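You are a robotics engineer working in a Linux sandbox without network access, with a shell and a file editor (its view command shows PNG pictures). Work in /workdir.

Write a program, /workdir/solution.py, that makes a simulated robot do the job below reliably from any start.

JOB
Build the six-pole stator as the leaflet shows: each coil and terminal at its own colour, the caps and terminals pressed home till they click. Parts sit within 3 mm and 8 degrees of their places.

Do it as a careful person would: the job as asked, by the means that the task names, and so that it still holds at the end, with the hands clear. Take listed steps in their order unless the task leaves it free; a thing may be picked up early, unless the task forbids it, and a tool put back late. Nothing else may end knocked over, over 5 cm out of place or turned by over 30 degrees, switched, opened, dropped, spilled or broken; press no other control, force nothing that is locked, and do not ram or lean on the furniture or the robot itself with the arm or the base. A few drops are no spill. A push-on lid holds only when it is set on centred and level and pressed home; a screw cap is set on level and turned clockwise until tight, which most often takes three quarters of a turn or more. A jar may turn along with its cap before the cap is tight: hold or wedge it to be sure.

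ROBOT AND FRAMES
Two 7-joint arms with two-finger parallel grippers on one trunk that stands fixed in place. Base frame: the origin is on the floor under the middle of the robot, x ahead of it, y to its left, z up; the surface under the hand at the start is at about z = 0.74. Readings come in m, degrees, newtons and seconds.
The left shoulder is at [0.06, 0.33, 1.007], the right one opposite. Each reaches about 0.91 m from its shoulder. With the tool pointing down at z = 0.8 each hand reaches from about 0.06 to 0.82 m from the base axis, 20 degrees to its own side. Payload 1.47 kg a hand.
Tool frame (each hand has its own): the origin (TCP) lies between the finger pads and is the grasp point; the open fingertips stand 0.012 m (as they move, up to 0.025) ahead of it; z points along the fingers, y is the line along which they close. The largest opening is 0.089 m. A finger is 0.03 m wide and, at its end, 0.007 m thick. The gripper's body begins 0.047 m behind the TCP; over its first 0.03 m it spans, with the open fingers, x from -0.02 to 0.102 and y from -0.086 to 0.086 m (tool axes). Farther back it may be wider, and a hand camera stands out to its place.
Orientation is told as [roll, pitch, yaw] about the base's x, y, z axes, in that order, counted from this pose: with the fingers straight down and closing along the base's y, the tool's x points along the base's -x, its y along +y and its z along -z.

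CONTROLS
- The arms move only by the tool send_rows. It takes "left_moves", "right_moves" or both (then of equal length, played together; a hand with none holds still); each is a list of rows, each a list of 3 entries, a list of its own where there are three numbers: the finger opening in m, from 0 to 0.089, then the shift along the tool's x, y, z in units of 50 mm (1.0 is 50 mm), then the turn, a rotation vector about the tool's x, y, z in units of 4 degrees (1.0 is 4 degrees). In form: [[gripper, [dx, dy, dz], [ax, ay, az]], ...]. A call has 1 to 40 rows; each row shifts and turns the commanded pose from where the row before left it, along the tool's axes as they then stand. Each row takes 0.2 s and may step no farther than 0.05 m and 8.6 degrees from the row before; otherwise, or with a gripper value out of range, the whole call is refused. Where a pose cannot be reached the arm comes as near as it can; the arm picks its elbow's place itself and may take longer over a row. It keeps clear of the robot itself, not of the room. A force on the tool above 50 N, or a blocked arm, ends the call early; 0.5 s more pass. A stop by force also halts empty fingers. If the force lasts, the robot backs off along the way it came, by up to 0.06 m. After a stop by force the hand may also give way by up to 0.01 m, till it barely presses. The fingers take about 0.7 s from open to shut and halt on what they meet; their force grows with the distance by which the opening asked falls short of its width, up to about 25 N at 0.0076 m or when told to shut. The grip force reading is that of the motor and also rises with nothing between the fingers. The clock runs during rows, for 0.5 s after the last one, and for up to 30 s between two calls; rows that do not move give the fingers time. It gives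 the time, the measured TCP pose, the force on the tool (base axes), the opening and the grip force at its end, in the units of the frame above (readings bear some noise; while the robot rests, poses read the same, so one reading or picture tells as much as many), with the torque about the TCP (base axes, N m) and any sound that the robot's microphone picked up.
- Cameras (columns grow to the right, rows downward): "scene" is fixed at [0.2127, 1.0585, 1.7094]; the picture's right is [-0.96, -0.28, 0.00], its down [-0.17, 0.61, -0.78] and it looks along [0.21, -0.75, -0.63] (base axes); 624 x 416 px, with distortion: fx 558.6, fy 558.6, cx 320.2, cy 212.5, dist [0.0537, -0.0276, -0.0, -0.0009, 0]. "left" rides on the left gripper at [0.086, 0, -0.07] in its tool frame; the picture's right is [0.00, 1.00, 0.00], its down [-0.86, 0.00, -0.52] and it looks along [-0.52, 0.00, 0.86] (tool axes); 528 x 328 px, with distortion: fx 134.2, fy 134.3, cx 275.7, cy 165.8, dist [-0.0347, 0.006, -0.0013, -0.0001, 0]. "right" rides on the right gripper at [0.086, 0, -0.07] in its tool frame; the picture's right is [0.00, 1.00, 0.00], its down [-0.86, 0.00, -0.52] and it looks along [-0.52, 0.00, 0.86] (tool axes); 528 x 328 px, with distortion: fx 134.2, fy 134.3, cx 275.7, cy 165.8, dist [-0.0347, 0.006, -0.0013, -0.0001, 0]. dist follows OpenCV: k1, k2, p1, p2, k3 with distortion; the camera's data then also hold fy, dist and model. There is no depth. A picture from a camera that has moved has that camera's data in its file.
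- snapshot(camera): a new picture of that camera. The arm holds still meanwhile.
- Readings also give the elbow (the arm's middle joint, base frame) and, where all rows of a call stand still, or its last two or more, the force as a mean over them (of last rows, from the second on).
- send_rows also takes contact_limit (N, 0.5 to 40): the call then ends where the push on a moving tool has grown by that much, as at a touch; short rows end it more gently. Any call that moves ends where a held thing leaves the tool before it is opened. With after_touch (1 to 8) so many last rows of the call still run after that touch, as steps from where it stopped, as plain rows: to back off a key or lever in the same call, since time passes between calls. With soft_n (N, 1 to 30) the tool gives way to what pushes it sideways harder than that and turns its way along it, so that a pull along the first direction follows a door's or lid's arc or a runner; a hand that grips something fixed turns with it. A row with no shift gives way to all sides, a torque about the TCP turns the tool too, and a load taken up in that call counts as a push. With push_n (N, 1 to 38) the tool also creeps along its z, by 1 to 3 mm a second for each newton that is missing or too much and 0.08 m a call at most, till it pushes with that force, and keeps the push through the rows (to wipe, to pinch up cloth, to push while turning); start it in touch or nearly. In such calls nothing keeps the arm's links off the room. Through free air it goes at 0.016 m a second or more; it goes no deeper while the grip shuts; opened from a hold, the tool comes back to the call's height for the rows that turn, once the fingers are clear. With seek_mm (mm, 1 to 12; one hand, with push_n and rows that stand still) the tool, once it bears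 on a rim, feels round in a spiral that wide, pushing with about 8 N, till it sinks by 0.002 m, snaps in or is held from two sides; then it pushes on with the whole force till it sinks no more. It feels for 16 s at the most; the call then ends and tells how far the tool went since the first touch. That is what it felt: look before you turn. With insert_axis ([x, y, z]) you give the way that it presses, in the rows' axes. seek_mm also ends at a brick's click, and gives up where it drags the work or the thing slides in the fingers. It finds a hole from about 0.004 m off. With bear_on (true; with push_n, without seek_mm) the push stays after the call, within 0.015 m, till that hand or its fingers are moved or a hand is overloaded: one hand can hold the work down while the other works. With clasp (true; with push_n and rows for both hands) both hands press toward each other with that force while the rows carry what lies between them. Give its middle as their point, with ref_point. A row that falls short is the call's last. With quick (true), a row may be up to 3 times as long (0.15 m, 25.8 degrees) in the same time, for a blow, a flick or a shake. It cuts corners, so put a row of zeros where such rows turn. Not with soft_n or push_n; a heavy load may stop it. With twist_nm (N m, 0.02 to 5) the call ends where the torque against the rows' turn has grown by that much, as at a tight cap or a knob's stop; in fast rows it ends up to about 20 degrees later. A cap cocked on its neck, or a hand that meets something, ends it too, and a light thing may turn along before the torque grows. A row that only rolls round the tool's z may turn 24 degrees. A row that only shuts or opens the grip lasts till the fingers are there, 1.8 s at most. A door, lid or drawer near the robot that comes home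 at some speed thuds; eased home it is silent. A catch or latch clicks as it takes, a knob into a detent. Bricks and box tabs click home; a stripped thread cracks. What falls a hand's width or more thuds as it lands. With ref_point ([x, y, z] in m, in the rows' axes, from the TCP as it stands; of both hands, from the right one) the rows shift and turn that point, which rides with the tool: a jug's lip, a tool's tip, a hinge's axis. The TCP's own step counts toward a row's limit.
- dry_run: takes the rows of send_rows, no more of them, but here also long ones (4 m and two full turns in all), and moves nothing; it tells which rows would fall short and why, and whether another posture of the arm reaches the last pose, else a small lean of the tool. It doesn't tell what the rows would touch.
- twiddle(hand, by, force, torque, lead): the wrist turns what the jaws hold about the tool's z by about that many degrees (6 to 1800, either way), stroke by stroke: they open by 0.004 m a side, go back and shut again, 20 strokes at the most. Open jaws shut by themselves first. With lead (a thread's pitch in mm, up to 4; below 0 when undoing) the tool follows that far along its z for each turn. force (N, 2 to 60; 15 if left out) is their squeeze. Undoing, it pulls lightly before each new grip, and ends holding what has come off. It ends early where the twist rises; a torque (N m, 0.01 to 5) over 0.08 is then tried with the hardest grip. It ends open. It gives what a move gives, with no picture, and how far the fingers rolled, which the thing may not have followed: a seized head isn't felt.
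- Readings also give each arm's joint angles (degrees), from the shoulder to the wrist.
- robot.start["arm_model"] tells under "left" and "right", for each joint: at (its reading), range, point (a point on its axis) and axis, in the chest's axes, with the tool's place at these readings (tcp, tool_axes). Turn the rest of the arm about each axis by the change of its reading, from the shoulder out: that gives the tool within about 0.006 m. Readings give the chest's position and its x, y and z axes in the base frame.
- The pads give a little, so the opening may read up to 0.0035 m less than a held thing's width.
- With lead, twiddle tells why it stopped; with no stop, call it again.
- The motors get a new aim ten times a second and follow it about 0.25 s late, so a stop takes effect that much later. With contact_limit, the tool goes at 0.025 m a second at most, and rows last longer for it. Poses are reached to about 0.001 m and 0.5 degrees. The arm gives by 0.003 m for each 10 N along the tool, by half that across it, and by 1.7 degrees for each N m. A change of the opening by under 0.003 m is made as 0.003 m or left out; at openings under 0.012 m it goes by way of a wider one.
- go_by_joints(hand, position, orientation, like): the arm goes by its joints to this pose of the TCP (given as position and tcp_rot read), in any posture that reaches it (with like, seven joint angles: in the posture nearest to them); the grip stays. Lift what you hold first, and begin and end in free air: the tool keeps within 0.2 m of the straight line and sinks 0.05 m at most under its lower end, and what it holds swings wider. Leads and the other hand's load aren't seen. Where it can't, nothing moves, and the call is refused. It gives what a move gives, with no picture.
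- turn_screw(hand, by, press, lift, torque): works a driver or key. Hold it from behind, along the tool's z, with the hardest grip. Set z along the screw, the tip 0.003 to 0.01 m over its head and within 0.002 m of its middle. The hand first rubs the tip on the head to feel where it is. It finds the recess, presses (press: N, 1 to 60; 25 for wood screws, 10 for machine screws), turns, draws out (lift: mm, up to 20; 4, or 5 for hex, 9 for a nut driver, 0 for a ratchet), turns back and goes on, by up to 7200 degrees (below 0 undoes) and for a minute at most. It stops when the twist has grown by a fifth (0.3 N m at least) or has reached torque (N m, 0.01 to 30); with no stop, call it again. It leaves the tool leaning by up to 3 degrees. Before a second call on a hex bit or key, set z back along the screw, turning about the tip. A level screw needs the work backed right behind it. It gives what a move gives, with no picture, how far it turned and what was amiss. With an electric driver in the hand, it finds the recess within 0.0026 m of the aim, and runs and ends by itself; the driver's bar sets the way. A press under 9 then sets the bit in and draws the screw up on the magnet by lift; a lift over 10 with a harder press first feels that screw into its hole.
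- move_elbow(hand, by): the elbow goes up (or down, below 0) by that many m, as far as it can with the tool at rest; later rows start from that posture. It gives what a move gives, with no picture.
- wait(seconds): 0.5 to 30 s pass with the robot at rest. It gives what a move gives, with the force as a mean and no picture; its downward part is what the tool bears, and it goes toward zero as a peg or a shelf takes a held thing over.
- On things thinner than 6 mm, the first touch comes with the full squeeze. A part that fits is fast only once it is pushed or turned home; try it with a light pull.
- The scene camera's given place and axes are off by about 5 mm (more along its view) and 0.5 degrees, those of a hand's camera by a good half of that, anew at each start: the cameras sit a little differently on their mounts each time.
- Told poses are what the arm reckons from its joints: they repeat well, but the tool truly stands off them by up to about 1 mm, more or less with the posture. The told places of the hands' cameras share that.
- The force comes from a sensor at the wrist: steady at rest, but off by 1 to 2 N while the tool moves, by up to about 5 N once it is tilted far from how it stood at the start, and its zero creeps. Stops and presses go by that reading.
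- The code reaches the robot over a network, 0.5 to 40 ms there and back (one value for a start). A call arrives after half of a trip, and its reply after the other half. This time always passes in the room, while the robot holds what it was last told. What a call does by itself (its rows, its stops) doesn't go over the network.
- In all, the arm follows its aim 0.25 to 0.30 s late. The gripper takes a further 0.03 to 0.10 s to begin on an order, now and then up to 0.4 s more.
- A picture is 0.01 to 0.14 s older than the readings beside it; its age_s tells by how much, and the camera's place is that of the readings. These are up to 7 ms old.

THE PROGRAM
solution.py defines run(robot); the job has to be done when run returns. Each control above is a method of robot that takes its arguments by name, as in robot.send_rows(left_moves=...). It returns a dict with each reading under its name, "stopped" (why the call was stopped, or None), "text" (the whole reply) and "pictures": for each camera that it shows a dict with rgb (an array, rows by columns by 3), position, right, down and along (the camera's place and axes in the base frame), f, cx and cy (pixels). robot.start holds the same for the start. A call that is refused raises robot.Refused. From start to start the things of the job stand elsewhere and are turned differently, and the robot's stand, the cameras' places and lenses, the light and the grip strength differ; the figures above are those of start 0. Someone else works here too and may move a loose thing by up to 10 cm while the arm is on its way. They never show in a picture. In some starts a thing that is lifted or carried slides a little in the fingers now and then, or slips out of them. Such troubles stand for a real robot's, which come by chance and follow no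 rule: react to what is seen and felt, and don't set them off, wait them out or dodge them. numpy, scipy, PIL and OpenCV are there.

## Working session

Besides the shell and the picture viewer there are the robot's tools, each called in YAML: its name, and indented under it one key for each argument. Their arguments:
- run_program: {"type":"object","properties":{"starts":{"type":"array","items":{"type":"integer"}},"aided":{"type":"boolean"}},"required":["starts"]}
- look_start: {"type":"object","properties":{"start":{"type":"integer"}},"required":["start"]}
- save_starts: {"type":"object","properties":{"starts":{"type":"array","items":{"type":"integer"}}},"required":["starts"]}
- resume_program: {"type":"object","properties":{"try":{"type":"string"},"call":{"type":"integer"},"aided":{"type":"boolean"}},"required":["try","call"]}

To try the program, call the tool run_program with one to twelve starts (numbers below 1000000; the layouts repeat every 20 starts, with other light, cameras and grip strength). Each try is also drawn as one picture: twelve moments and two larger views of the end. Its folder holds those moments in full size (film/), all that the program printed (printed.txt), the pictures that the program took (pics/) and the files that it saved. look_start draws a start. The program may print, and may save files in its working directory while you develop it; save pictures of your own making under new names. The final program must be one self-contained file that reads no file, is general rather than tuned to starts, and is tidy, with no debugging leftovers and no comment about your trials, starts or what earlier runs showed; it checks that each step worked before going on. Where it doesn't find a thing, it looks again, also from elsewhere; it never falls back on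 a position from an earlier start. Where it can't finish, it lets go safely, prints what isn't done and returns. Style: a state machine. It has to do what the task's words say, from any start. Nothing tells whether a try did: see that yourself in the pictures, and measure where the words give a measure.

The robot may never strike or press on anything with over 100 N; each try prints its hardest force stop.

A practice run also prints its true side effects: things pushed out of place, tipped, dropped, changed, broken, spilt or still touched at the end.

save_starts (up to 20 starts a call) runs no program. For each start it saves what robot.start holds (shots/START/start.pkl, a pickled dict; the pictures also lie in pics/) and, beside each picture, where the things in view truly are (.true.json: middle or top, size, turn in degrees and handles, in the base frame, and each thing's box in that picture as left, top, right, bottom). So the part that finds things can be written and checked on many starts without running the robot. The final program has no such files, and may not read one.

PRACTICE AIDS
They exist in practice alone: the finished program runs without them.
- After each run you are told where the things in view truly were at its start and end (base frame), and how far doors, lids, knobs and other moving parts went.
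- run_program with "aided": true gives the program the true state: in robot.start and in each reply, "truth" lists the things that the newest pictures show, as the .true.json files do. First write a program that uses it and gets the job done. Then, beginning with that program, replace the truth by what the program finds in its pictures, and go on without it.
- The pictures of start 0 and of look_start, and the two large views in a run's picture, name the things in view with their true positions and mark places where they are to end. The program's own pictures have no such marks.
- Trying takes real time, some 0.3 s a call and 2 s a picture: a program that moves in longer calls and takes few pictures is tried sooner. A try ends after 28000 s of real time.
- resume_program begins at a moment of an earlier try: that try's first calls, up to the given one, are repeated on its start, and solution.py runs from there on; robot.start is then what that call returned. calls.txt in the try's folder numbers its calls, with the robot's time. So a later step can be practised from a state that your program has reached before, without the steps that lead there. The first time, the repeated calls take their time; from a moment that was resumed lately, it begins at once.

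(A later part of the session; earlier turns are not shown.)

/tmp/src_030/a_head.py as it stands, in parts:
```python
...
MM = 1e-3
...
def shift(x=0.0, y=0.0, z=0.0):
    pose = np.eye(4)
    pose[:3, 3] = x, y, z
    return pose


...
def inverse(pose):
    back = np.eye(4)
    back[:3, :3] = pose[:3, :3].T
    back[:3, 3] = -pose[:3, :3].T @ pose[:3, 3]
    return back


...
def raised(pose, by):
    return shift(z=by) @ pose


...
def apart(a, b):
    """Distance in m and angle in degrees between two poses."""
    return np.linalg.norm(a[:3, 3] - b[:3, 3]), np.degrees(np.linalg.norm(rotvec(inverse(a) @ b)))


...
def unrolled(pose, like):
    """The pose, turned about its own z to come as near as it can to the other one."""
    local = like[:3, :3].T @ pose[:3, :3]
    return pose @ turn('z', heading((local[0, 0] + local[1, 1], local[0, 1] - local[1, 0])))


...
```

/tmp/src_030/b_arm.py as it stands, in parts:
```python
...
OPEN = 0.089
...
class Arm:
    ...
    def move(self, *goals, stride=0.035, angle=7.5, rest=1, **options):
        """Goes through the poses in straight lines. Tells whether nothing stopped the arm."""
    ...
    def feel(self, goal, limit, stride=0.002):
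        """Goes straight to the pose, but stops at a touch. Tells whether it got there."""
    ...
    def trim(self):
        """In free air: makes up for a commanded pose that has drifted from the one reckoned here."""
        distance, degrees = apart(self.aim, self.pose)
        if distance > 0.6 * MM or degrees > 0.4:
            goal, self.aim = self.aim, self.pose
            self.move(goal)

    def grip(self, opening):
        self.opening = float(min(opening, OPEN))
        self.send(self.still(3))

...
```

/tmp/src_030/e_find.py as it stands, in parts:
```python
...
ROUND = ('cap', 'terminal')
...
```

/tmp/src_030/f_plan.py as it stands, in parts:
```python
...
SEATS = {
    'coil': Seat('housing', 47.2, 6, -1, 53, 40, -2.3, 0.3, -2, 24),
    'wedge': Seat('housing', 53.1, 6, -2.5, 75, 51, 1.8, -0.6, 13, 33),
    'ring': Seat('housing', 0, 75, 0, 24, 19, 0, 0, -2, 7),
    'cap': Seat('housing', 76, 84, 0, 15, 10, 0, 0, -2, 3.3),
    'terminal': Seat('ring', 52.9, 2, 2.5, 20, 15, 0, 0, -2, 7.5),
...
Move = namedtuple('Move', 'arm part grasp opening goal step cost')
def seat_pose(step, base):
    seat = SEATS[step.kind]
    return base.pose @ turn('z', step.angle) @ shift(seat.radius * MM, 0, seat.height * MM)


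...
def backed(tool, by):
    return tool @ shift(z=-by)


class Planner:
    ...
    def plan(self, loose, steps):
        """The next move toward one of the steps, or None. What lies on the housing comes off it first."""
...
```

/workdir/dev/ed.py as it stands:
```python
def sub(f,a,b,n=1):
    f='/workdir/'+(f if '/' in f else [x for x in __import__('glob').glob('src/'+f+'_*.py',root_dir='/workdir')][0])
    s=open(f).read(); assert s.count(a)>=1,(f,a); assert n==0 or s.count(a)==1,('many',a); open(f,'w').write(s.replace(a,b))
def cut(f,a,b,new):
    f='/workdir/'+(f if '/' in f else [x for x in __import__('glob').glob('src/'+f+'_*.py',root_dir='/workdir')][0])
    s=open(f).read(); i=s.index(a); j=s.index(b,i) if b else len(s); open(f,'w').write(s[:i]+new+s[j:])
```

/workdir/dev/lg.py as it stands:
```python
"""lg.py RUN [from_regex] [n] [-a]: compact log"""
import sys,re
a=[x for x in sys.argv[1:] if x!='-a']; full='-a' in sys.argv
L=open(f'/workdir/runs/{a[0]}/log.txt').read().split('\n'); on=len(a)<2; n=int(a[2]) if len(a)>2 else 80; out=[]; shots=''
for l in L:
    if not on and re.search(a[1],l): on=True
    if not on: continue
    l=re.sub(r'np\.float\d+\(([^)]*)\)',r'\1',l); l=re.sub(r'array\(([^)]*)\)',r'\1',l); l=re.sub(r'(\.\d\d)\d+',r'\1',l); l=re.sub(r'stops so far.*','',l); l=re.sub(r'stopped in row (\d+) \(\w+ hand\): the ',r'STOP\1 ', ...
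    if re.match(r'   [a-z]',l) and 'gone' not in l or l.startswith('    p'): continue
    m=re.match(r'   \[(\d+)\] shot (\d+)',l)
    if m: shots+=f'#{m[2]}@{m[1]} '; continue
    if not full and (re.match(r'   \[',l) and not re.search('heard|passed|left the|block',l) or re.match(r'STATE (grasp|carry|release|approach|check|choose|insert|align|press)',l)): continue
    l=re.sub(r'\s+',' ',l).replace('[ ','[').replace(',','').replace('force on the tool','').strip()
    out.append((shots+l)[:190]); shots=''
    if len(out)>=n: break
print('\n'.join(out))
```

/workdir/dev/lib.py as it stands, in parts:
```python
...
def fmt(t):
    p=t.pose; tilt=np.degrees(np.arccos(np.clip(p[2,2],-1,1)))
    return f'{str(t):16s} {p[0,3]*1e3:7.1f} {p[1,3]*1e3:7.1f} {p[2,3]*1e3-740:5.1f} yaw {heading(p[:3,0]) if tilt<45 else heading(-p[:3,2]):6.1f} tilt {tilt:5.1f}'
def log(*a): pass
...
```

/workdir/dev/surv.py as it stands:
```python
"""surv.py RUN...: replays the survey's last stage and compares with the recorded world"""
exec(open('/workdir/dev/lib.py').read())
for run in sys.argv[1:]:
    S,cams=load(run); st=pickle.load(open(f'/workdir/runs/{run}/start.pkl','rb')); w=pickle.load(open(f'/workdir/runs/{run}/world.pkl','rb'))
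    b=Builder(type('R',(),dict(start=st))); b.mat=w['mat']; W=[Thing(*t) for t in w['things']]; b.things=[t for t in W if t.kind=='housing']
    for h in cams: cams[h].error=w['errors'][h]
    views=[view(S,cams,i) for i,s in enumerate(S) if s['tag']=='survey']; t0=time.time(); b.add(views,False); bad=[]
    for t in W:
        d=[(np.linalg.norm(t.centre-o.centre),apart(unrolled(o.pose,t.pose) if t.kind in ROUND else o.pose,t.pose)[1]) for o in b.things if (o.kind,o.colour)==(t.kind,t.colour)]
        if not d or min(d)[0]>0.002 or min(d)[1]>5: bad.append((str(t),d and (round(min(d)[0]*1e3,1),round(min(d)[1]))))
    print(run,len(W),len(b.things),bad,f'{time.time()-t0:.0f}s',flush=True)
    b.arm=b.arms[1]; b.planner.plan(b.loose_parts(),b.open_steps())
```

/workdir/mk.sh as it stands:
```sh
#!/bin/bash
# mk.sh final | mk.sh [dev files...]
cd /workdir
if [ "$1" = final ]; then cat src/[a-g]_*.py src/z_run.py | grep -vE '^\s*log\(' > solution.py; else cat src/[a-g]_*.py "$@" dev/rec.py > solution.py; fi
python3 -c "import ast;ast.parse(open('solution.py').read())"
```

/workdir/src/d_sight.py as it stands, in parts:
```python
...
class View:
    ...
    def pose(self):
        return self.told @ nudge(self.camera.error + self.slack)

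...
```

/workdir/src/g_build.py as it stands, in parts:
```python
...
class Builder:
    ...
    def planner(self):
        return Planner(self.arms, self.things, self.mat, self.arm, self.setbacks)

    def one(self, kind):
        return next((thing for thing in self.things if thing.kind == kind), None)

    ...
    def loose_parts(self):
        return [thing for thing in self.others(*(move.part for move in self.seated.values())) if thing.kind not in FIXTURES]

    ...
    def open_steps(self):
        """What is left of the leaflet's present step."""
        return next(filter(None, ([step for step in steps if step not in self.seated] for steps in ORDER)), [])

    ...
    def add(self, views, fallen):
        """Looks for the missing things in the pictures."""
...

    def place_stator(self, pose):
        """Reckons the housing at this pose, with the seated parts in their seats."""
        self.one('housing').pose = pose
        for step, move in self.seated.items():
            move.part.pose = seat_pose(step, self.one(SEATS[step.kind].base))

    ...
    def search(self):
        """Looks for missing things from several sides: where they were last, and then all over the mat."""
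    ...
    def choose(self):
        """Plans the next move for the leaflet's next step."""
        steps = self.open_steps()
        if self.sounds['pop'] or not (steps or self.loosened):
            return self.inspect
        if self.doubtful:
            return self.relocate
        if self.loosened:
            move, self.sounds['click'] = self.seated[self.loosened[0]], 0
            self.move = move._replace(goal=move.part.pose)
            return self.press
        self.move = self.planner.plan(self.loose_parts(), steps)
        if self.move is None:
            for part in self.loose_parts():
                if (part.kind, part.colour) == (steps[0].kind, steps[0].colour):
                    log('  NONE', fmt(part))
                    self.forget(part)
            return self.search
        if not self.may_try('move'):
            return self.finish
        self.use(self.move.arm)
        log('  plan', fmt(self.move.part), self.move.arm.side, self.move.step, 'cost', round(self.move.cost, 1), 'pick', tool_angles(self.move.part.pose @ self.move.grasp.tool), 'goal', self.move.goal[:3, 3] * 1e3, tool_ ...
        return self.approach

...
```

```bash
cd /workdir; python3 dev/sm.py 031; for s in 205 206; do echo == $s; grep -nE "FORCED|relocated|force on the tool|block" runs/031_start$s/log.txt | grep -v "^[0-9]*:   block" | sed 's/np.float64//g; s/array//g; s/[()]//g; s/  */ /g' | cut -c1-200 | head -40; done
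```

```text
031_start204  F-41.5,-15,],14.44709070323914 | coR PUT_ RELO | coR DROP SEAR | coL p-1 | coL> | coL p0 F-19.2,10.3],7.3895541861357 | coL j PUT_ RELO | coL p-1 | coL p0 | coL p3 | coL p0 F-37.9,33.7],3.214740969242937 | weL PUT_ RELO | weL p13 | weL p14 | weL j p14 | weL p12 | weL p13 | weL> | weL p14 F-10.2,-1.2],6.76403358978853 | riR PUT_ RELO j | riR p0 | caR SEAR | caR p0 RATT P24 | caR p0 RATT P31 F18.1,-10.9],-10.28957833844806 | caR PUT_ RELO j | caR j p1 RATT PUT_ RELO j | caR j p4 p4 p0 RATT P31 | teR SEAR j SEAR j | teR p0 RATT j P18 F-0.4,-15.9],-17.2442977673728 | teR PUT_ RELO | teR p1 RATT P24 | teR p0 RATT P24 REPO
031_start205  j j F55.5,-70.1],8.04378819450340 | coR DROP SEAR | coL PUT_ RELO | coL p0 | coL> | coL> | coL p-1 F-10.2,-1.2],-1.030266908377161 | coL p0 | coL PUT_ RELO j | coL p0 | coL j p45 p0 | coL p0 F-0.4,-15.9],-25.2126688720718 | weL PUT_ RELO j | weL p54 p13 | weL p13 | weL p13 | weL p13 | weL p12 | weL p12 F49,40.1],11.03372843037329 | riR PUT_ RELO j | riR p6 | caR p0 RATT P24 | caR p0 RATT P31 F21.6,-27.4],2.567767420254966 | caR PUT_ RELO | caR p0 RATT P18 | teR p1 RATT P18 F-42.1,65.4],7.99854155007168 | teL PUT_ RELO | teL | teL p1 RATT P12 | teR j p12 p12 p12 p12 p12 p12 p12 p12 p12 p12 p1 RATT P24 REPO
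031_start206  j j j F-41.5,-15,],14.43865035405777 | coR PUT_ RELO | coR p0 | coR p-1 F-35.8,62.2],-17.36546973816981 | coR PUT_ RELO | coR p0 | coL p0 | coL p0 | coL p0 F-63.7,-24.9],-5.039173385746301 | weL PUT_ RELO | weL SEAR | weL p14 | weL p13 | weL p13 | weL p13 | weL p13 | weL> j | weL j DROP SEAR | weL p14 F-19.2,10.3],7.45493740706533 | riR PUT_ RELO j | riR p16 p0 | caR p0 RATT P24 | caR p-2 RATT PUT_ RELO | caR p0 RATT P24 F-37.9,33.7],3.269550053736558 | caR PUT_ RELO | caR SEAR j | caR j p0 RATT P18 | teR p0 RATT P12 F55.5,-70.1],8.05423827700496 | teR> POP j PUT_ SEAR j RELO | caR> POP j | caR p14 p14 p14 p14 p14 p14 p14 p14 p14 p14 p14 p14 p14 p14 p14 p14 p14 p14 p14 PUT_ RELO | caR p13 p13 p13 p13 p13 p13 p13 p13 p13 p13 p13 p13 p13 p13 p13 p13 p13 p13 p13 PUT_ RELO | caR p0 RATT P24 SEAR j j | caL> POP | caL p1 RATT P31 NONE SEAR | caR> | caR p0 RATT P12 NONE SEAR NONE SEAR j j NONE SEAR j NONE SEAR NONE SEAR j j SEAR NONE SEAR j NONE SEAR j NONE SEAR NONE SEAR | teL> POP | teL p0 RATT P12 | teR> | teR LET_ SEAR j | teL LET_ SEAR | teL p1 RATT P24 | teR p1 RATT j P12 REPO
031_start207  j F-41.5,-15,],14.4404376382722 | coR DROP SEAR j | coL PUT_ RELO j | coL p0 | coL> | coL p0 F-35.8,62.2],-17.33006036089620 | coL PUT_ RELO | coL p0 | coL p0 | coL p-1 | coL p-1 F-19.2,10.3],7.37911532154891 | weL PUT_ RELO j | weL p13 | weL p13 | weL p13 | weL p13 | weL p14 | weL j p14 F-37.9,33.7],3.236665568166539 j | riR PUT_ RELO | riR p16 p0 | caR SEAR | caR p0 RATT P24 | caR p0 RATT P18 F55.5,-70.1],8.14490541110412 | caR PUT_ RELO | caR p1 RATT P18 | teR> | teR | teR p1 RATT P24 F-10.2,-1.2],6.79546739314611 | teR> | teR PUT_ RELO | teR p1 RATT P18 | teR> | teR p0 RATT P18 REPO
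== 205
76: found block 349.4 -194.8 0.0 yaw -179.8 tilt 0.0 0.8151946702267335
99: added block 349.4 -195.0 0.0 yaw 179.9 tilt 0.0 0.78
161:FORCED MOVE [ 55.5 -70.1] 8.043788194503405
257: [113] send l t282 n8 [376.5 178.1 824.7] [0.0, -0.3, -5.4] F [-0.6, -0.4, -2.1] w 20.1 stopped in row 8 left hand: the force on the tool changed 
272: relocated [0.4, 0.06, 0.42, 0.16, 0.77, 0.77, 0.77, 0.77, 0.15, 0.17, 0.62, 0.62] [-35.8 46. ]
408:FORCED MOVE [-10.2 -1.2] -1.0302669083771618
481: [247] send l t538 n8 [290.8 292.9 822.6] [0.1, -0.7, 6.7] F [-0.5, -0.1, -1.9] w 20.1 stopped in row 8 left hand: the force on the tool changed 
498: relocated [0.4, 0.17, 0.35, 0.39, 0.76, 0.75, 0.76, 0.44, 0.41, 0.42, 0.2, 0.55] [10.1 1.4]
572: [306] send l t660 n5 [531.1 12.5 872.7] [0.1, 0.4, -157.8] F [-0.5, -0.1, -1.9] w 20.1 stopped in row 5 left hand: the force on the tool changed 
629:FORCED MOVE [ -0.4 -15.9] -25.21266887207189
660: [356] send l t739 n8 [583.1 42.3 823. ] [-0.1, 0.1, 151.3] F [-0.8, 0.0, 0.3] w 8.0 stopped in row 8 left hand: the force on the tool changed 
677: relocated [0.4, 0.14, 0.4, 0.2, 0.16, 0.15, 0.16, 0.72, 0.73, 0.73, 0.72, 0.17] [ 0.5 15.7]
705: [386] send l t797 n13 [541.9 -11.7 882. ] [-0.1, 0.5, 172.5] F [-0.4, 0.4, 0.7] w 8.0 stopped in row 4 left hand: the force on the tool changed 
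934:FORCED MOVE [49. 40.1] 11.033728430373298
971: [543] send r t1070 n8 [ 533.4 -169.6 766.9] [-0.1, 0.3, 151.6] F [-1.2, -0.6, 0.7] w 21.7 stopped in row 8 right hand: the force on the tool changed
989: relocated [0.4, 0.11, 0.17, 0.66, 0.67, 0.67, 0.66, 0.17, 0.39, 0.2, 0.18, 0.5] [-49.1 -40.6]
1021: [577] send r t1138 n14 [523.4 32.3 848.1] [0.4, 0.0, -40.2] F [0.0, 0.7, -1.6] w 21.7 stopped in row 10 right hand: the force on the tool change
1067: [604] send r t1183 n5 [564.8 -15.7 855. ] [-0.5, 0.6, -157.0] F [2.6, 0.9, -0.3] w 14.8 stopped in row 5 right hand: the force on the tool changed
1081: [612] send r t1197 n12 [564.5 -14.7 863.9] [0.0, 0.1, -150.0] F [0.1, -1.1, 0.6] w 0.0 stopped in row 12 right hand: the force on the tool change
1124: [638] send r t1237 n5 [470.7 67.5 855. ] [-0.1, 0.4, -135.7] F [-0.1, 0.9, 0.4] w 14.4 stopped in row 5 right hand: the force on the tool changed
1138: [646] send r t1250 n12 [470.6 68.3 864. ] [-0.1, 0.3, -150.0] F [0.1, -1.0, 0.9] w 0.0 stopped in row 12 right hand: the force on the tool change
1151:FORCED MOVE [ 21.6 -27.4] 2.5677674202549663
1198: relocated [0.4, 0.14, 0.4, 0.41, 0.47, 0.25, 0.6, 0.29, 0.23, 0.2, 0.41, 0.53] [-21.6 27.3]
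1232: [704] send r t1354 n5 [451.1 -67.1 858.3] [-0.4, -15.1, 90.3] F [0.4, -1.3, 0.7] w 14.8 stopped in row 5 right hand: the force on the tool changed
1247: [713] send r t1368 n12 [452.1 -70.8 864. ] [-0.1, 0.2, 90.1] F [-0.5, -1.0, 0.8] w 0.0 stopped in row 12 right hand: the force on the tool change
1290: [740] send r t1411 n5 [419.8 -26.5 856.7] [-0.2, -29.8, 7.7] F [0.0, -2.6, -0.9] w 14.1 stopped in row 5 right hand: the force on the tool changed
1305: [749] send r t1426 n12 [438.7 -25.6 878.6] [-0.2, -0.1, 0.2] F [-0.9, -0.7, 0.8] w 0.0 stopped in row 12 right hand: the force on the tool change
1314:FORCED MOVE [-42.1 65.4] 7.998541550071685
1350: [777] send l t1490 n8 [329.3 11.6 769.6] [-0.3, 45.3, 160.1] F [-0.2, -0.2, -0.6] w 14.1 stopped in row 8 left hand: the force on the tool changed 
1365: relocated [0.4, 0.09, 0.48, 0.5, 0.64, 0.74, 0.6, 0.59, 0.49, 0.23, 0.51, 0.65] [ 42.3 -64.5]
1410: [815] send l t1560 n5 [411.7 7.1 850. ] [-2.1, -44.9, -6.3] F [0.8, -0.7, 0.5] w 13.7 stopped in row 4 left hand: the force on the tool changed 
1425: [824] send l t1575 n12 [432.9 3.2 877.8] [0.2, 0.2, 0.0] F [-0.7, -0.7, 0.6] w 0.0 stopped in row 12 left hand: the force on the tool changed
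1465: [851] send r t1637 n12 [431.2 48.7 861.5] [1.7, -45.2, -53.5] F [0.8, -1.1, -1.1] w 14.1 stopped in row 6 right hand: the force on the tool changed
1470: [855] send r t1642 n12 [430.3 49.4 861.5] [1.0, -45.0, -53.1] F [0.5, -0.7, -1.2] w 14.1 stopped in row 6 right hand: the force on the tool changed
1474: [858] send r t1646 n12 [431.9 47.7 861.7] [1.0, -45.0, -53.1] F [0.2, -1.0, -0.7] w 14.1 stopped in row 6 right hand: the force on the tool changed
1478: [861] send r t1650 n12 [430.7 48.3 861.4] [1.1, -45.2, -53.2] F [0.0, -1.1, -1.6] w 14.1 stopped in row 6 right hand: the force on the tool changed
1482: [864] send r t1654 n12 [431.8 49.4 861.7] [1.3, -44.8, -53.4] F [0.4, -0.7, -1.5] w 14.1 stopped in row 6 right hand: the force on the tool changed
1486: [867] send r t1659 n12 [430.5 48.9 861.6] [1.3, -45.0, -53.6] F [0.5, -1.2, -1.5] w 14.1 stopped in row 6 right hand: the force on the tool changed
1491: [871] send r t1664 n12 [431.1 49. 861.6] [1.4, -45.0, -53.6] F [0.2, -1.4, -1.0] w 14.1 stopped in row 6 right hand: the force on the tool changed
1495: [874] send r t1668 n12 [430.9 46.3 861.6] [1.3, -45.0, -53.6] F [0.7, -1.0, -1.2] w 14.1 stopped in row 6 right hand: the force on the tool changed
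== 206
77: found block 399.6 -294.5 0.0 yaw 179.7 tilt 0.0 0.7238976711297459
100: added block 399.9 -294.8 0.0 yaw 180.0 tilt 0.0 0.9
162:FORCED MOVE [-41.5 -15. ] 14.438650354057774
194: [87] send r t206 n8 [359.2 12.2 821.4] [0.4, -0.1, 140.5] F [-0.3, -0.2, -2.1] w 19.9 stopped in row 8 right hand: the force on the tool changed
208: relocated [0.4, 0.09, 0.19, 0.17, 0.85, 0.85, 0.85, 0.43, 0.43, 0.17, 0.66, 0.66] [41.6 14.9]
292:FORCED MOVE [-35.8 62.2] -17.365469738169818
324: [165] send r t343 n8 [339.8 114. 821.9] [-0.2, 0.0, -176.8] F [-0.4, 0.1, -1.9] w 19.9 stopped in row 8 right hand: the force on the tool changed
338: relocated [0.4, 0.09, 0.59, 0.45, 0.47, 0.42, 0.44, 0.83, 0.83, 0.83, 0.57, 0.45] [ 35.8 -62.1]
505:FORCED MOVE [-63.7 -24.9] -5.0391733857463015
537: [292] send l t573 n8 [580.8 31.3 823. ] [0.0, 0.4, -108.4] F [0.7, -0.4, 0.7] w 8.0 stopped in row 8 left hand: the force on the tool changed 
552: relocated [0.4, 0.12, 0.16, 0.19, 0.41, 0.19, 0.77, 0.77, 0.32, 0.17, 0.32, 0.17] [63.1 26.5]
832: [457] send l t882 n8 [539.1 84.8 818.6] [0.8, -30.1, 119.5] F [0.4, -0.3, 0.6] w 8.0 stopped in row 8 left hand: the force on the tool changed 
941:FORCED MOVE [-19.2 10.3] 7.454937407065333
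979: [534] send r t1036 n8 [ 506.9 -279. 766.9] [0.1, 0.5, -114.2] F [-0.7, 0.3, 0.2] w 21.7 stopped in row 8 right hand: the force on the tool changed
996: relocated [0.4, 0.18, 0.16, 0.42, 0.77, 0.77, 0.77, 0.77, 0.21, 0.21, 0.39, 0.54] [ 19.8 -11.9]
1027: [566] send r t1098 n14 [548.3 -37.6 856.1] [-0.1, -0.4, -32.0] F [-1.0, 0.1, -1.0] w 21.3 stopped in row 5 right hand: the force on the tool changed
1031: [569] send r t1104 n14 [548. -37.5 841. ] [-0.1, -0.2, -32.0] F [-0.7, 0.0, 0.3] w 21.3 stopped in row 14 right hand: the force on the tool change
1075: [593] send r t1149 n5 [492. -9.4 854.3] [0.2, 0.0, -8.0] F [-0.7, -0.1, -0.4] w 14.4 stopped in row 5 right hand: the force on the tool changed
1089: [601] send r t1162 n12 [491.5 -10.1 863.9] [-0.3, 0.2, 0.0] F [-0.5, 0.1, 0.4] w 0.0 stopped in row 12 right hand: the force on the tool change
1157: relocated [0.4, 0.77, 0.19, 0.22, 0.2, 0.52, 0.76, 0.26, 0.77, 0.2, 0.22, 0.45] [0. 0.1]
1189: [663] send r t1271 n5 [596.1 -80.8 855.1] [0.3, -0.3, 149.9] F [0.1, 0.8, 0.0] w 14.4 stopped in row 3 right hand: the force on the tool changed
1203: [671] send r t1284 n12 [596.9 -80.1 863.9] [-0.2, 0.2, 149.9] F [-0.2, 0.0, 0.3] w 0.0 stopped in row 12 right hand: the force on the tool change
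1214:FORCED MOVE [-37.9 33.7] 3.2695500537365585
1246: [696] send r t1328 n8 [ 560.8 -482.5 769.1] [-0.3, 0.0, -124.0] F [-0.1, 0.1, 0.0] w 14.8 stopped in row 8 right hand: the force on the tool changed
1261: relocated [0.4, 0.14, 0.2, 0.21, 0.5, 0.78, 0.8, 0.44, 0.26, 0.21, 0.2, 0.64] [ 38. -33.6]
1348: [749] send r t1441 n5 [ 492.1 -150.3 855.6] [-0.6, 0.3, -22.2] F [-0.6, -0.3, -0.5] w 14.4 stopped in row 3 right hand: the force on the tool changed
1362: [757] send r t1454 n12 [ 492.1 -150.3 864. ] [-0.1, 0.2, -30.3] F [-0.1, 0.2, 0.2] w 0.0 stopped in row 12 right hand: the force on the tool change
1398: [779] send r t1491 n12 [ 474.8 -105.8 858.8] [0.1, 0.0, 0.0] F [-0.1, -1.0, 0.0] w 14.1 stopped in row 12 right hand: the force on the tool change
1402: [781] send r t1493 n5 [ 474.7 -105.7 859.2] [0.0, 0.1, -0.2] F [-0.5, -1.4, -0.3] w 14.1 stopped in row 5 right hand: the force on the tool changed
1416: [789] send r t1506 n11 [ 474. -106.3 878.2] [-0.2, -0.2, -0.1] F [-0.1, 0.0, 0.4] w 0.0 stopped in row 11 right hand: the force on the tool change
1423:FORCED MOVE [ 55.5 -70.1] 8.054238277004965
1446: [808] send r t1542 n17 [ 413.7 -112.9 808.9] [-0.7, 30.3, 58.2] F [-2.1, -1.9, 3.2] w 14.1 stopped in row 6 right hand: the force on the tool passed heard: snap stops so far: 1, the hardest at 8
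1453: [812] send r t1554 n8 [ 338.2 -260.7 770.8] [-0.3, 30.0, -125.3] F [-0.3, 0.2, 0.2] w 14.1 stopped in row 8 right hand: the force on the tool changed stops so far: 1, the hardest at 81 N
1586: relocated [0.4, 0.08, 0.16, 0.09, 0.12, 0.19, 0.66, 0.49, 0.1, 0.07, 0.13, 0.13] [-54.9 70.7]
1614: [908] send r t1802 n8 [ 550. -239.5 770.5] [0.1, -0.1, 119.7] F [0.1, 0.6, -0.2] w 14.8 stopped in row 8 right hand: the force on the tool changed stops so far: 1, the hardest at 81 N
1657: [937] send r t1855 n2 [490.9 -13.7 867.5] [-0.1, -0.4, -6.3] F [0.0, 0.4, 0.0] w 14.8 stopped in row 2 right hand: the force on the tool changed stops so far: 1, the hardest at 81 N
1661: [940] send r t1858 n2 [491.3 -13.6 867.8] [0.0, 0.1, -6.8] F [-0.2, 0.4, -0.2] w 14.8 stopped in row 2 right hand: the force on the tool changed stops so far: 1, the hardest at 81 N
1665: [943] send r t1861 n2 [493. -13.3 867.7] [-0.1, 0.1, -6.8] F [-0.1, 0.5, -0.2] w 14.8 stopped in row 2 right hand: the force on the tool changed stops so far: 1, the hardest at 81 N
1668: [945] send r t1863 n2 [491.8 -14.2 867.7] [0.0, 0.1, -6.8] F [0.1, 0.4, -0.2] w 14.8 stopped in row 2 right hand: the force on the tool changed stops so far: 1, the hardest at 81 N
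1672: [948] send r t1867 n2 [492.4 -13.1 867.6] [-0.1, 0.1, -6.8] F [0.1, 0.1, -0.1] w 14.8 stopped in row 2 right hand: the force on the tool changed stops so far: 1, the hardest at 81 N
```

```bash
cd /workdir; python3 dev/lg.py 031_start206 "FORCED MOVE \[ 55.5" 400 | grep -vE "^(refined|peck|found|.*found |missing|STATE (rattle|note|set_down))|peck" | cut -c1-170 | head -120
```

```text
FORCED MOVE [55.5 -70.1] 8.05
plan green terminal 351.8 -238.3 7.0 yaw 55.2 tilt 90.0 right None cost 10.4 pick [0. 30. -124.8] goal [400.8 -136. 747. ] [0. 30. 60.]
#167@795 #168@797 refined [(1.46 0.62) (1.2 0.54)]
seen green terminal 351.8 -239.1 7.0 yaw 56.3 tilt 90.0 0.61 (0.83 340.81) [0.8 1.1]
#169@803 held (0.75 326.17) ([-0.2 -0.4 -0.2] [0.6 0.  -1.1])
[806] send r t1539 n6 [416. -113.7 942.7] [-0.1 30.1 58.9] F [0.0 -0.3 -0.5] w 14.1 heard: pop pop
[808] send r t1542 n17 [413.7 -112.9 808.9] [-0.7 30.3 58.2] F [-2.1 -1.9 3.2] w 14.1 STOP6  passed heard: snap
STATE put_back ('green terminal' None)
STATE inspect ('green terminal' None)
#170@817 #171@820 inspect Step(kind='cap' colour='' angle=112) (-0.69 229.15)
inspect Step(kind='cap' colour='' angle=0) (-0.94 296.32)
inspect Step(kind='cap' colour='' angle=-112) (-0.96 242.23)
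inspect Step(kind='terminal' colour='red' angle=210) (-0.94 313.72)
STATE search ('green terminal' None)
added red terminal 461.7 -109.1 7.0 yaw -53.6 tilt 90.0 0.3
added cap 597.2 -80.5 84.6 yaw 5.7 tilt 0.5 0.82
added cap 608.8 -62.0 0.0 yaw -3.3 tilt 0.0 0.0
added cap 565.7 -9.8 7.5 yaw 141.3 tilt 90.0 0.7
#176@834 #177@837 #178@839 #179@842 gone cap 565.7 -9.8 7.5 yaw 141.3 tilt 90.0 -0.23 124.94
added cap 474.0 -125.8 0.1 yaw 5.0 tilt 0.0 0.29
added cap 611.7 -53.3 7.5 yaw 57.7 tilt 90.0 0.25
added cap 601.1 -61.4 0.0 yaw 21.0 tilt 0.0 0.29
#186@869 #187@872 #188@875 #189@878 #190@881 #191@883 missing [('cap' '') ('cap' '')] [300. -668. 976. 508.] [([1.6 -0.3 10.9] [-0.2 1.4 2.1]) ([0.1 -2.7 0.7] [0.  -0.4 -
STATE relocate ('green terminal' None)
#192@885 #193@887 #194@890 relocated [0.4 0.08 0.16 0.09 0.12 0.19 0.66 0.49 0.1 0.07 0.13 0.13] [-54.9 70.7]
plan cap 597.2 -80.5 84.6 yaw 5.7 tilt 0.5 right None cost 1.4 pick [-0.1 -0.5 -174.3] goal [550. -240. 740.] [0. -0. 120.]
#195@896 #196@898 refined [(1.52 0.77) (1.5 0.76) (1.35 0.88) (1.04 0.47) (0.85 0.4) (0.96 0.41) (0.94 0.46) (1.06 0.53) (0.95 0.43) (1.08 0.44) (1.02 0.39)]
seen cap 597.4 -80.4 84.5 yaw 0.5 tilt 0.4 0.77 (0.74 293.14) [0.2 5.3]
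#197@902 held (-0.57 232.40) ([1.  -0.6 -0.4] [-0.  0.1 -0. ])
[903] send r t1793 n4 [597.4 -80.2 873.5] [0.1 -0.4 -174.5] F [-0.5 0.7 0.0] w 14.8 heard: pop
STATE inspect ('cap' None)
#198@916 #199@919 plan cap 550.4 -240.0 0.0 yaw -60.0 tilt 0.0 right Step(kind='cap' colour='' angle=112) cost 0.5 pick [0. -0. 120.] goal [490.7 -9.9 824. ] [0. 0. -6.7]
#200@922 #201@924 refined [(1.42 0.72)]
seen cap 550.4 -240.6 0.0 yaw -73.6 tilt 0.0 0.72 (0.66 293.32) [0.6 13.6]
#202@929 held (-0.23 228.88) ([-0.8 -0.2 0.4] [-0. -0. 0.])
#203@934 base [0.1 -4.5 0.1] housing 520.9 -84.3 0.1 yaw 0.4 tilt 0.0 1.18
STATE put_back ('cap' 112)
STATE relocate ('cap' None)
#204@994 #205@997 #206@1000 relocated [0.4 0.68 0.19 0.18 0.21 0.5 0.7 0.57 0.53 0.44 0.2 0.2] [0.3 -4.6]
plan cap 551.1 -240.2 0.0 yaw -60.0 tilt 0.0 right Step(kind='cap' colour='' angle=-112) cost 0.5 pick [0. -0. 120.] goal [491.7 -154.4 824. ] [0. 0. -22.7]
#207@1003 #208@1005 refined [(1.57 0.77)]
seen cap 551.2 -241.0 0.0 yaw -59.6 tilt 0.0 0.76 (0.77 291.72) [0.8 0.4]
#209@1011 held (-0.16 227.20) ([-0.6 -0.2 -0.5] [-0. 0. 0.])
#210@1016 base [-0. 0.2 0.3] housing 521.0 -84.1 0.3 yaw -0.7 tilt 0.0 1.34
STATE put_back ('cap' -112)
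STATE relocate ('cap' None)
#211@1072 #212@1075 #213@1078 relocated [0.4 0.69 0.18 0.21 0.19 0.25 0.24 0.69 0.47 0.45 0.44 0.47] [0. 0.1]
plan cap 551.4 -240.9 0.0 yaw -60.0 tilt 0.0 right Step(kind='cap' colour='' angle=0) cost 0.5 pick [0. -0. 120.] goal [597. -85.2 824. ] [-0. -0. 149.3]
#214@1081 #215@1083 refined [(1.43 0.73)]
seen cap 551.8 -242.0 0.0 yaw -66.8 tilt 0.0 0.73 (0.66 292.81) [1.1 6.8]
#216@1089 held (-0.23 225.40) ([-0.4 -1.  -0.2] [-0. 0. -0.])
#217@1094 base [-0.3 -0.2 0.2] housing 520.7 -84.5 0.2 yaw -0.6 tilt 0.0 1.27
rattle [-0.4 0.3 -0.4]
#218@1105 base [-0.1 0.1 0.1] housing 520.9 -84.2 0.1 yaw -0.7 tilt 0.0 1.28
check (0.77 158.74) [0.2 -0.2 1.9] [0.2 -0. 0. ]
press 12 [1. 0.6 -0.3] 0
press 18 [0.7 0.8 -0.6] 0
[1111] send r t2116 n5 [596.8 -85.1 862.4] [-1.0 0.7 150.2] F [-3.5 -1.2 24.3] w 0.0 heard: snap
press 24 [-0.1 -0. -1.5] 1
STATE search None
added cap 492.8 -12.1 84.5 yaw 3.4 tilt 0.7 0.83
added cap 459.4 -161.3 7.5 yaw -174.3 tilt 90.0 0.8
plan cap 492.8 -12.1 84.5 yaw 3.4 tilt 0.7 left None cost 0.6 pick [0.1 -0.7 -56.6] goal [470. 60. 740.] [0. -0. -120.]
#225@1141 #226@1143 refined [(1.58 0.8) (1.59 0.8) (1.41 0.91) (0.96 0.38) (1.01 0.37) (0.95 0.41) (1.0 0.45) (0.99 0.44) (1.02 0.42) (0.97 0.44) (1.03 0.47)]
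seen cap 492.5 -12.0 84.5 yaw 6.5 tilt 0.4 0.80 (0.78 325.32) [0.3 3.2]
#227@1148 held (-0.17 268.79) ([1.1 0.8 0. ] [0.  0.1 0. ])
[1149] send l t2205 n4 [492.4 -11.8 874.1] [-0.4 -0.2 -56.5] F [-0.3 -0.5 0.3] w 14.8 heard: pop
STATE inspect ('cap' None)
#228@1158 #229@1161 inspect Step(kind='cap' colour='' angle=0) (0.55 321.30)
press 12 [0.6 -0.4 -0.6] 0
press 18 [0.4 -0.3 -0.7] 0
press 24 [0.2 -0.1 -0.7] 0
press 31 [0.1 -0.1 -0.8] 0
press 38 [-0. -0.1 -0.8] 0
press 43 [-0.1 0.3 -0.2] 0
[1171] send l t2245 n3 [597.3 -85.3 864.1] [-1.0 2.2 119.6] F [-0.3 -0.9 0.7] w 0.0 STOP3 arm was blocked; the comma
press 47 [0.3 -0.1 0.3] 0
plan cap 469.7 59.8 0.0 yaw -60.0 tilt 0.0 left Step(kind='cap' colour='' angle=112) cost 0.5 pick [0. -0. -120.] goal [493.3 -13.5 824. ] [0. -0. 51.3]
#230@1177 #231@1179 refined [(1.6 0.8)]
seen cap 468.1 59.3 0.0 yaw -38.2 tilt 0.0 0.79 (0.77 327.34) [1.7 21.8]
#232@1185 held (-0.24 266.58) ([0.5 0.7 0.3] [0. -0. 0.])
#233@1190 base [-1.9 1.8 -0. ] housing 519.1 -82.5 -0.0 yaw 0.2 tilt 0.0 1.4
rattle [0.1 -0.1 -0.1]
#234@1201 base [-1.9 2.1 0. ] housing 519.1 -82.2 0.0 yaw 0.1 tilt 0.0 1.44
check (0.81 177.79) [0.4 0.5 1.9] [-0.4 0.2 0.1]
press 12 [0.8 -0.7 0.9] 0
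press 18 [0.6 -0.6 0.8] 0
press 24 [0.6 -0.3 0.4] 0
[1208] send l t2306 n5 [490.6 -11.8 863.2] [-1.3 0.2 60.1] F [-3.9 2.7 29.9] w 0.0 heard: snap
press 31 [0.1 -0. -0.6] 1
NONE cap 459.4 -161.3 7.5 yaw -174.3 tilt 90.0
STATE search None
added cap 491.6 -154.4 85.1 yaw -8.3 tilt 0.7 0.72
plan cap 491.6 -154.4 85.1 yaw -8.3 tilt 0.7 right None cost 0.6 pick [0.1 -0.7 -98.3] goal [510. -240. 740.] [0. -0. 120.]
#239@1229 #240@1231 refined [(1.45 0.76) (1.45 0.75) (1.33 0.91) (1.03 0.44) (0.93 0.42) (1.05 0.53) (0.98 0.4) (1.07 0.5) (1.08 0.56) (1.1 0.59) (0.99 0.44)]
seen cap 491.7 -154.3 85.2 yaw -6.8 tilt 0.4 0.76 (0.56 292.95) [0.1 1.5]
#241@1236 held (-0.48 229.17) ([0.2 -0.4 -0.7] [-0. 0. 0.])
plan cap 510.2 -239.7 0.0 yaw -150.0 tilt 0.0 right Step(kind='cap' colour='' angle=-112) cost 0.5 pick [0. -0. 120.] goal [491.7 -154.4 824. ] [0. 0. -22.7]
#242@1248 #243@1250 refined [(1.33 0.67)]
seen cap 509.9 -239.7 0.0 yaw 167.2 tilt 0.0 0.67 (0.62 290.99) [0.3 42.8]
#244@1256 held (-0.22 224.71) ([-1.4 -0.6 0.5] [0. 0. 0.])
#245@1261 base [-1.2 0.6 0.3] housing 519.8 -83.8 0.3 yaw -0.0 tilt 0.0 1.36
rattle [-0.3 0.7 0.4]
#246@1271 base [-1.4 0.6 0.1] housing 519.7 -83.7 0.1 yaw -0.1 tilt 0.0 1.4
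check (0.77 158.58) [0. 0.2 2.5] [-0.1 -0.2 0. ]
[1275] send r t2444 n5 [491.8 -153.2 862.8] [-0.1 -0.3 -30.2] F [-5.3 -1.9 12.5] w 0.0 heard: snap
press 12 [0.8 1. -1.1] 1
NONE red terminal 461.7 -109.1 7.0 yaw -53.6 tilt 90.0
STATE search None
added red terminal 474.2 -110.8 75.7 yaw -158.4 tilt 1.1 0.63
NONE red terminal 474.2 -110.8 75.7 yaw -158.4 tilt 1.1
STATE search None
added red terminal 475.6 -107.8 76.0 yaw -178.5 tilt 4.7 0.66
NONE red terminal 475.6 -107.8 76.0 yaw -178.5 tilt 4.7
STATE search None
added red terminal 473.8 -109.6 75.5 yaw -26.2 tilt 1.3 0.64
NONE red terminal 473.8 -109.6 75.5 yaw -26.2 tilt 1.3
STATE search None
added red terminal 474.0 -110.0 75.4 yaw -87.6 tilt 0.7 0.66
NONE red terminal 474.0 -110.0 75.4 yaw -87.6 tilt 0.7
```

```bash
cd /workdir; cat /tmp/t50.py; for r in runs/0{18,19,20,22,30,31}_*; do awk -v r=$(basename $r) '/^STATE dropped/{print r, prev} /^STATE/{prev=$2" "$3$4}' $r/log.txt; done | awk '{print $2}' | sort | uniq -c
```

```text
import re,glob,numpy as np
for f in sorted(glob.glob('/workdir/runs/0[12]*_start*/log.txt')):
    run=f.split('/')[-2]
    if run<'013': continue
    L=open(f).read().split('\n'); st=None; H=None; t0=None; forced=False
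    for l in L:
        m=re.match(r'   housing +(\S+) +(\S+)',l)
        if m: H=np.array([float(m[1]),float(m[2])])
        m=re.match(r"STATE (\w+) (?:\('([a-z ]+)', (\S+)\))?",l)
        if m:
            if m[1]=='dropped' and not forced and H is not None: print(run,kind,st,'dt',t-t0,'moved',np.round(np.linalg.norm(p-p0)),'r',np.round(np.linalg.norm(p[:2]-H)),'r0',np.round(np.linalg.norm(p0[:2]-H)),'z',round(p[2]-740),last[-70:])
            st=m[1]; kind=m[2]; forced=False
        if 'FORCED' in l: forced=True
        m=re.search(r' t(\d+) n\d+ \[([^]]*)\]',l)
        if m:
            t=int(m[1]); p=np.array(m[2].split(),float); last=l.split(' w ')[1][:75]
            if st=='grasp' and ' n3 ' in l: t0,p0=t,p
     38 carry
     29 grasp
```

```bash
cd /workdir; cat > /tmp/e5.py <<'EOF'
exec(open('/workdir/dev/ed.py').read())
cut('g','''        steps = self.open_steps()
        if self.sounds['pop']''',"        self.move = self.planner.plan(",'''        if self.doubtful:
            return self.relocate
        self.note_slid_in()
        steps = self.open_steps()
        if self.sounds['pop'] or not (steps or self.loosened):
            return self.inspect
        if self.loosened:
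            move, self.sounds['click'] = self.seated[self.loosened[0]], 0
            self.move = move._replace(goal=move.part.pose)
            return self.press
''')
sub('g','''    def place_stator(self, pose):''','''    def note_slid_in(self):
        """A part that has fallen right into its seat is only left to be pressed home."""
        for step in self.open_steps():
            seat = seat_pose(step, self.one(SEATS[step.kind].base))
            for part in self.loose_parts():
                off = apart(unrolled(seat, part.pose) if part.kind in ROUND else seat, part.pose)
                if (part.kind, part.colour) == (step.kind, step.colour) and all(np.less(off, (4.5 * MM, 7))):
                    log('  SLID', fmt(part))
                    self.seated[step], part.pose = Move(self.arm, part, None, OPEN, seat, step, 0), seat
                    self.loosened += [step] * (step.kind != 'ring')

    def place_stator(self, pose):''')
EOF
python3 /tmp/e5.py; cat > dev/p_late.py <<'EOF'

# ---- dev: forced drops at the seat's mouth
DROP_P=dict(coil=0.3,wedge=0.25,ring=0.7,cap=0.4,terminal=0.4)
def prepare(b):
    rng=np.random.default_rng(int(abs(b.arms[0].pose[0,3])*1e5)+int(abs(b.cameras[b.arms[0]].focal[0])*100)); done=set(); plain=b.insert; search=b.search
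    def insert():
        m=b.move; arm=b.arm
        if m.step not in done and not b.tries['search']:
            done.add(m.step)
            if rng.random()<DROP_P[m.part.kind]:
                seat=SEATS[m.part.kind]; tool=m.goal@inverse(b.held); out=m.goal[:3,0]*MM
                wide,snug=(shift(*out*by)@tool for by in (seat.wide,seat.snug))
                arm.move(raised(wide,seat.hover*MM)); arm.trim(); h=rng.uniform(0.3,1.0)*seat.mouth
                if arm.feel(raised(wide,seat.mouth*MM),4,0.003) and arm.move(raised(snug,seat.mouth*MM)): arm.feel(raised(snug,h*MM),4,0.002)
                log('FORCED DROP',m.part,(arm.pose-tool)[:3,3]*1e3)
                arm.grip(arm.width+0.005); arm.move(backed(arm.aim,0.04),stride=0.01); arm.grip(0)
                return b.dropped
        return plain()
    def search2():
        return b.finish if b.tries['search']>=6 else search()
    search2.__name__='search'; b.insert=insert; b.search=search2
EOF
./mk.sh dev/p_late.py; python3 dev/surv.py 030_start198 | tail -1; cat dev/sm.py
```

```text
030_start198 22 22 [('leaflet', (np.float64(3.2), 1)), ('block', (np.float64(0.0), 180))] 22s
import re,sys,glob
for d in sorted(sum((glob.glob(f'/workdir/runs/{a}*') for a in sys.argv[1:]),[])):
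    L=open(d+'/log.txt').read().split('\n'); out=[]; cur=''
    for l in L:
        l=re.sub(r'np\.float\d+\(([^)]*)\)',r'\1',l)
        if l.startswith('  plan'):
            out.append(cur); w=l.split(); k=[x for x in w if x in('coil','wedge','ring','cap','terminal')][0]; cur=k[:2]+('L' if 'left' in l else 'R')+('>' if 'None' in l else '')
        elif l.startswith('  NONE'): cur+=' NONE'
        elif l.startswith('FORCED'): cur+=' F'+re.sub(r'[ ]+',',',l[l.index('[')+1:-1].strip()).replace('.,',',')
        elif l.startswith('  peck'): cur+=' p%.0f'%float(l.strip(']').split()[-1])
        elif l.startswith('  press') and l.split()[-1]!='0': cur+=' P'+l.split()[1]
        elif l.startswith('STATE') and l.split()[1] not in('survey','choose','approach','grasp','carry','align','insert','release','check','press','set_down','finish','note_seated','inspect'): cur+=' '+l.split()[1][:4].upper()
        elif 'go_b' in l: cur+=' j'
        elif 'Traceback' in l: cur+=' CRASH'
        elif 'REFUSED' in l: cur+=' REF'
        elif 'pop' in l: cur+=' POP'
        elif 'thud' in l: cur+=' thud'
    out.append(cur); print(d.split('/')[-1],re.sub(r'( SEAR( j)*){3,}',' SEAR*',' | '.join(out)).replace('p-0','p0')[:1800])
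```

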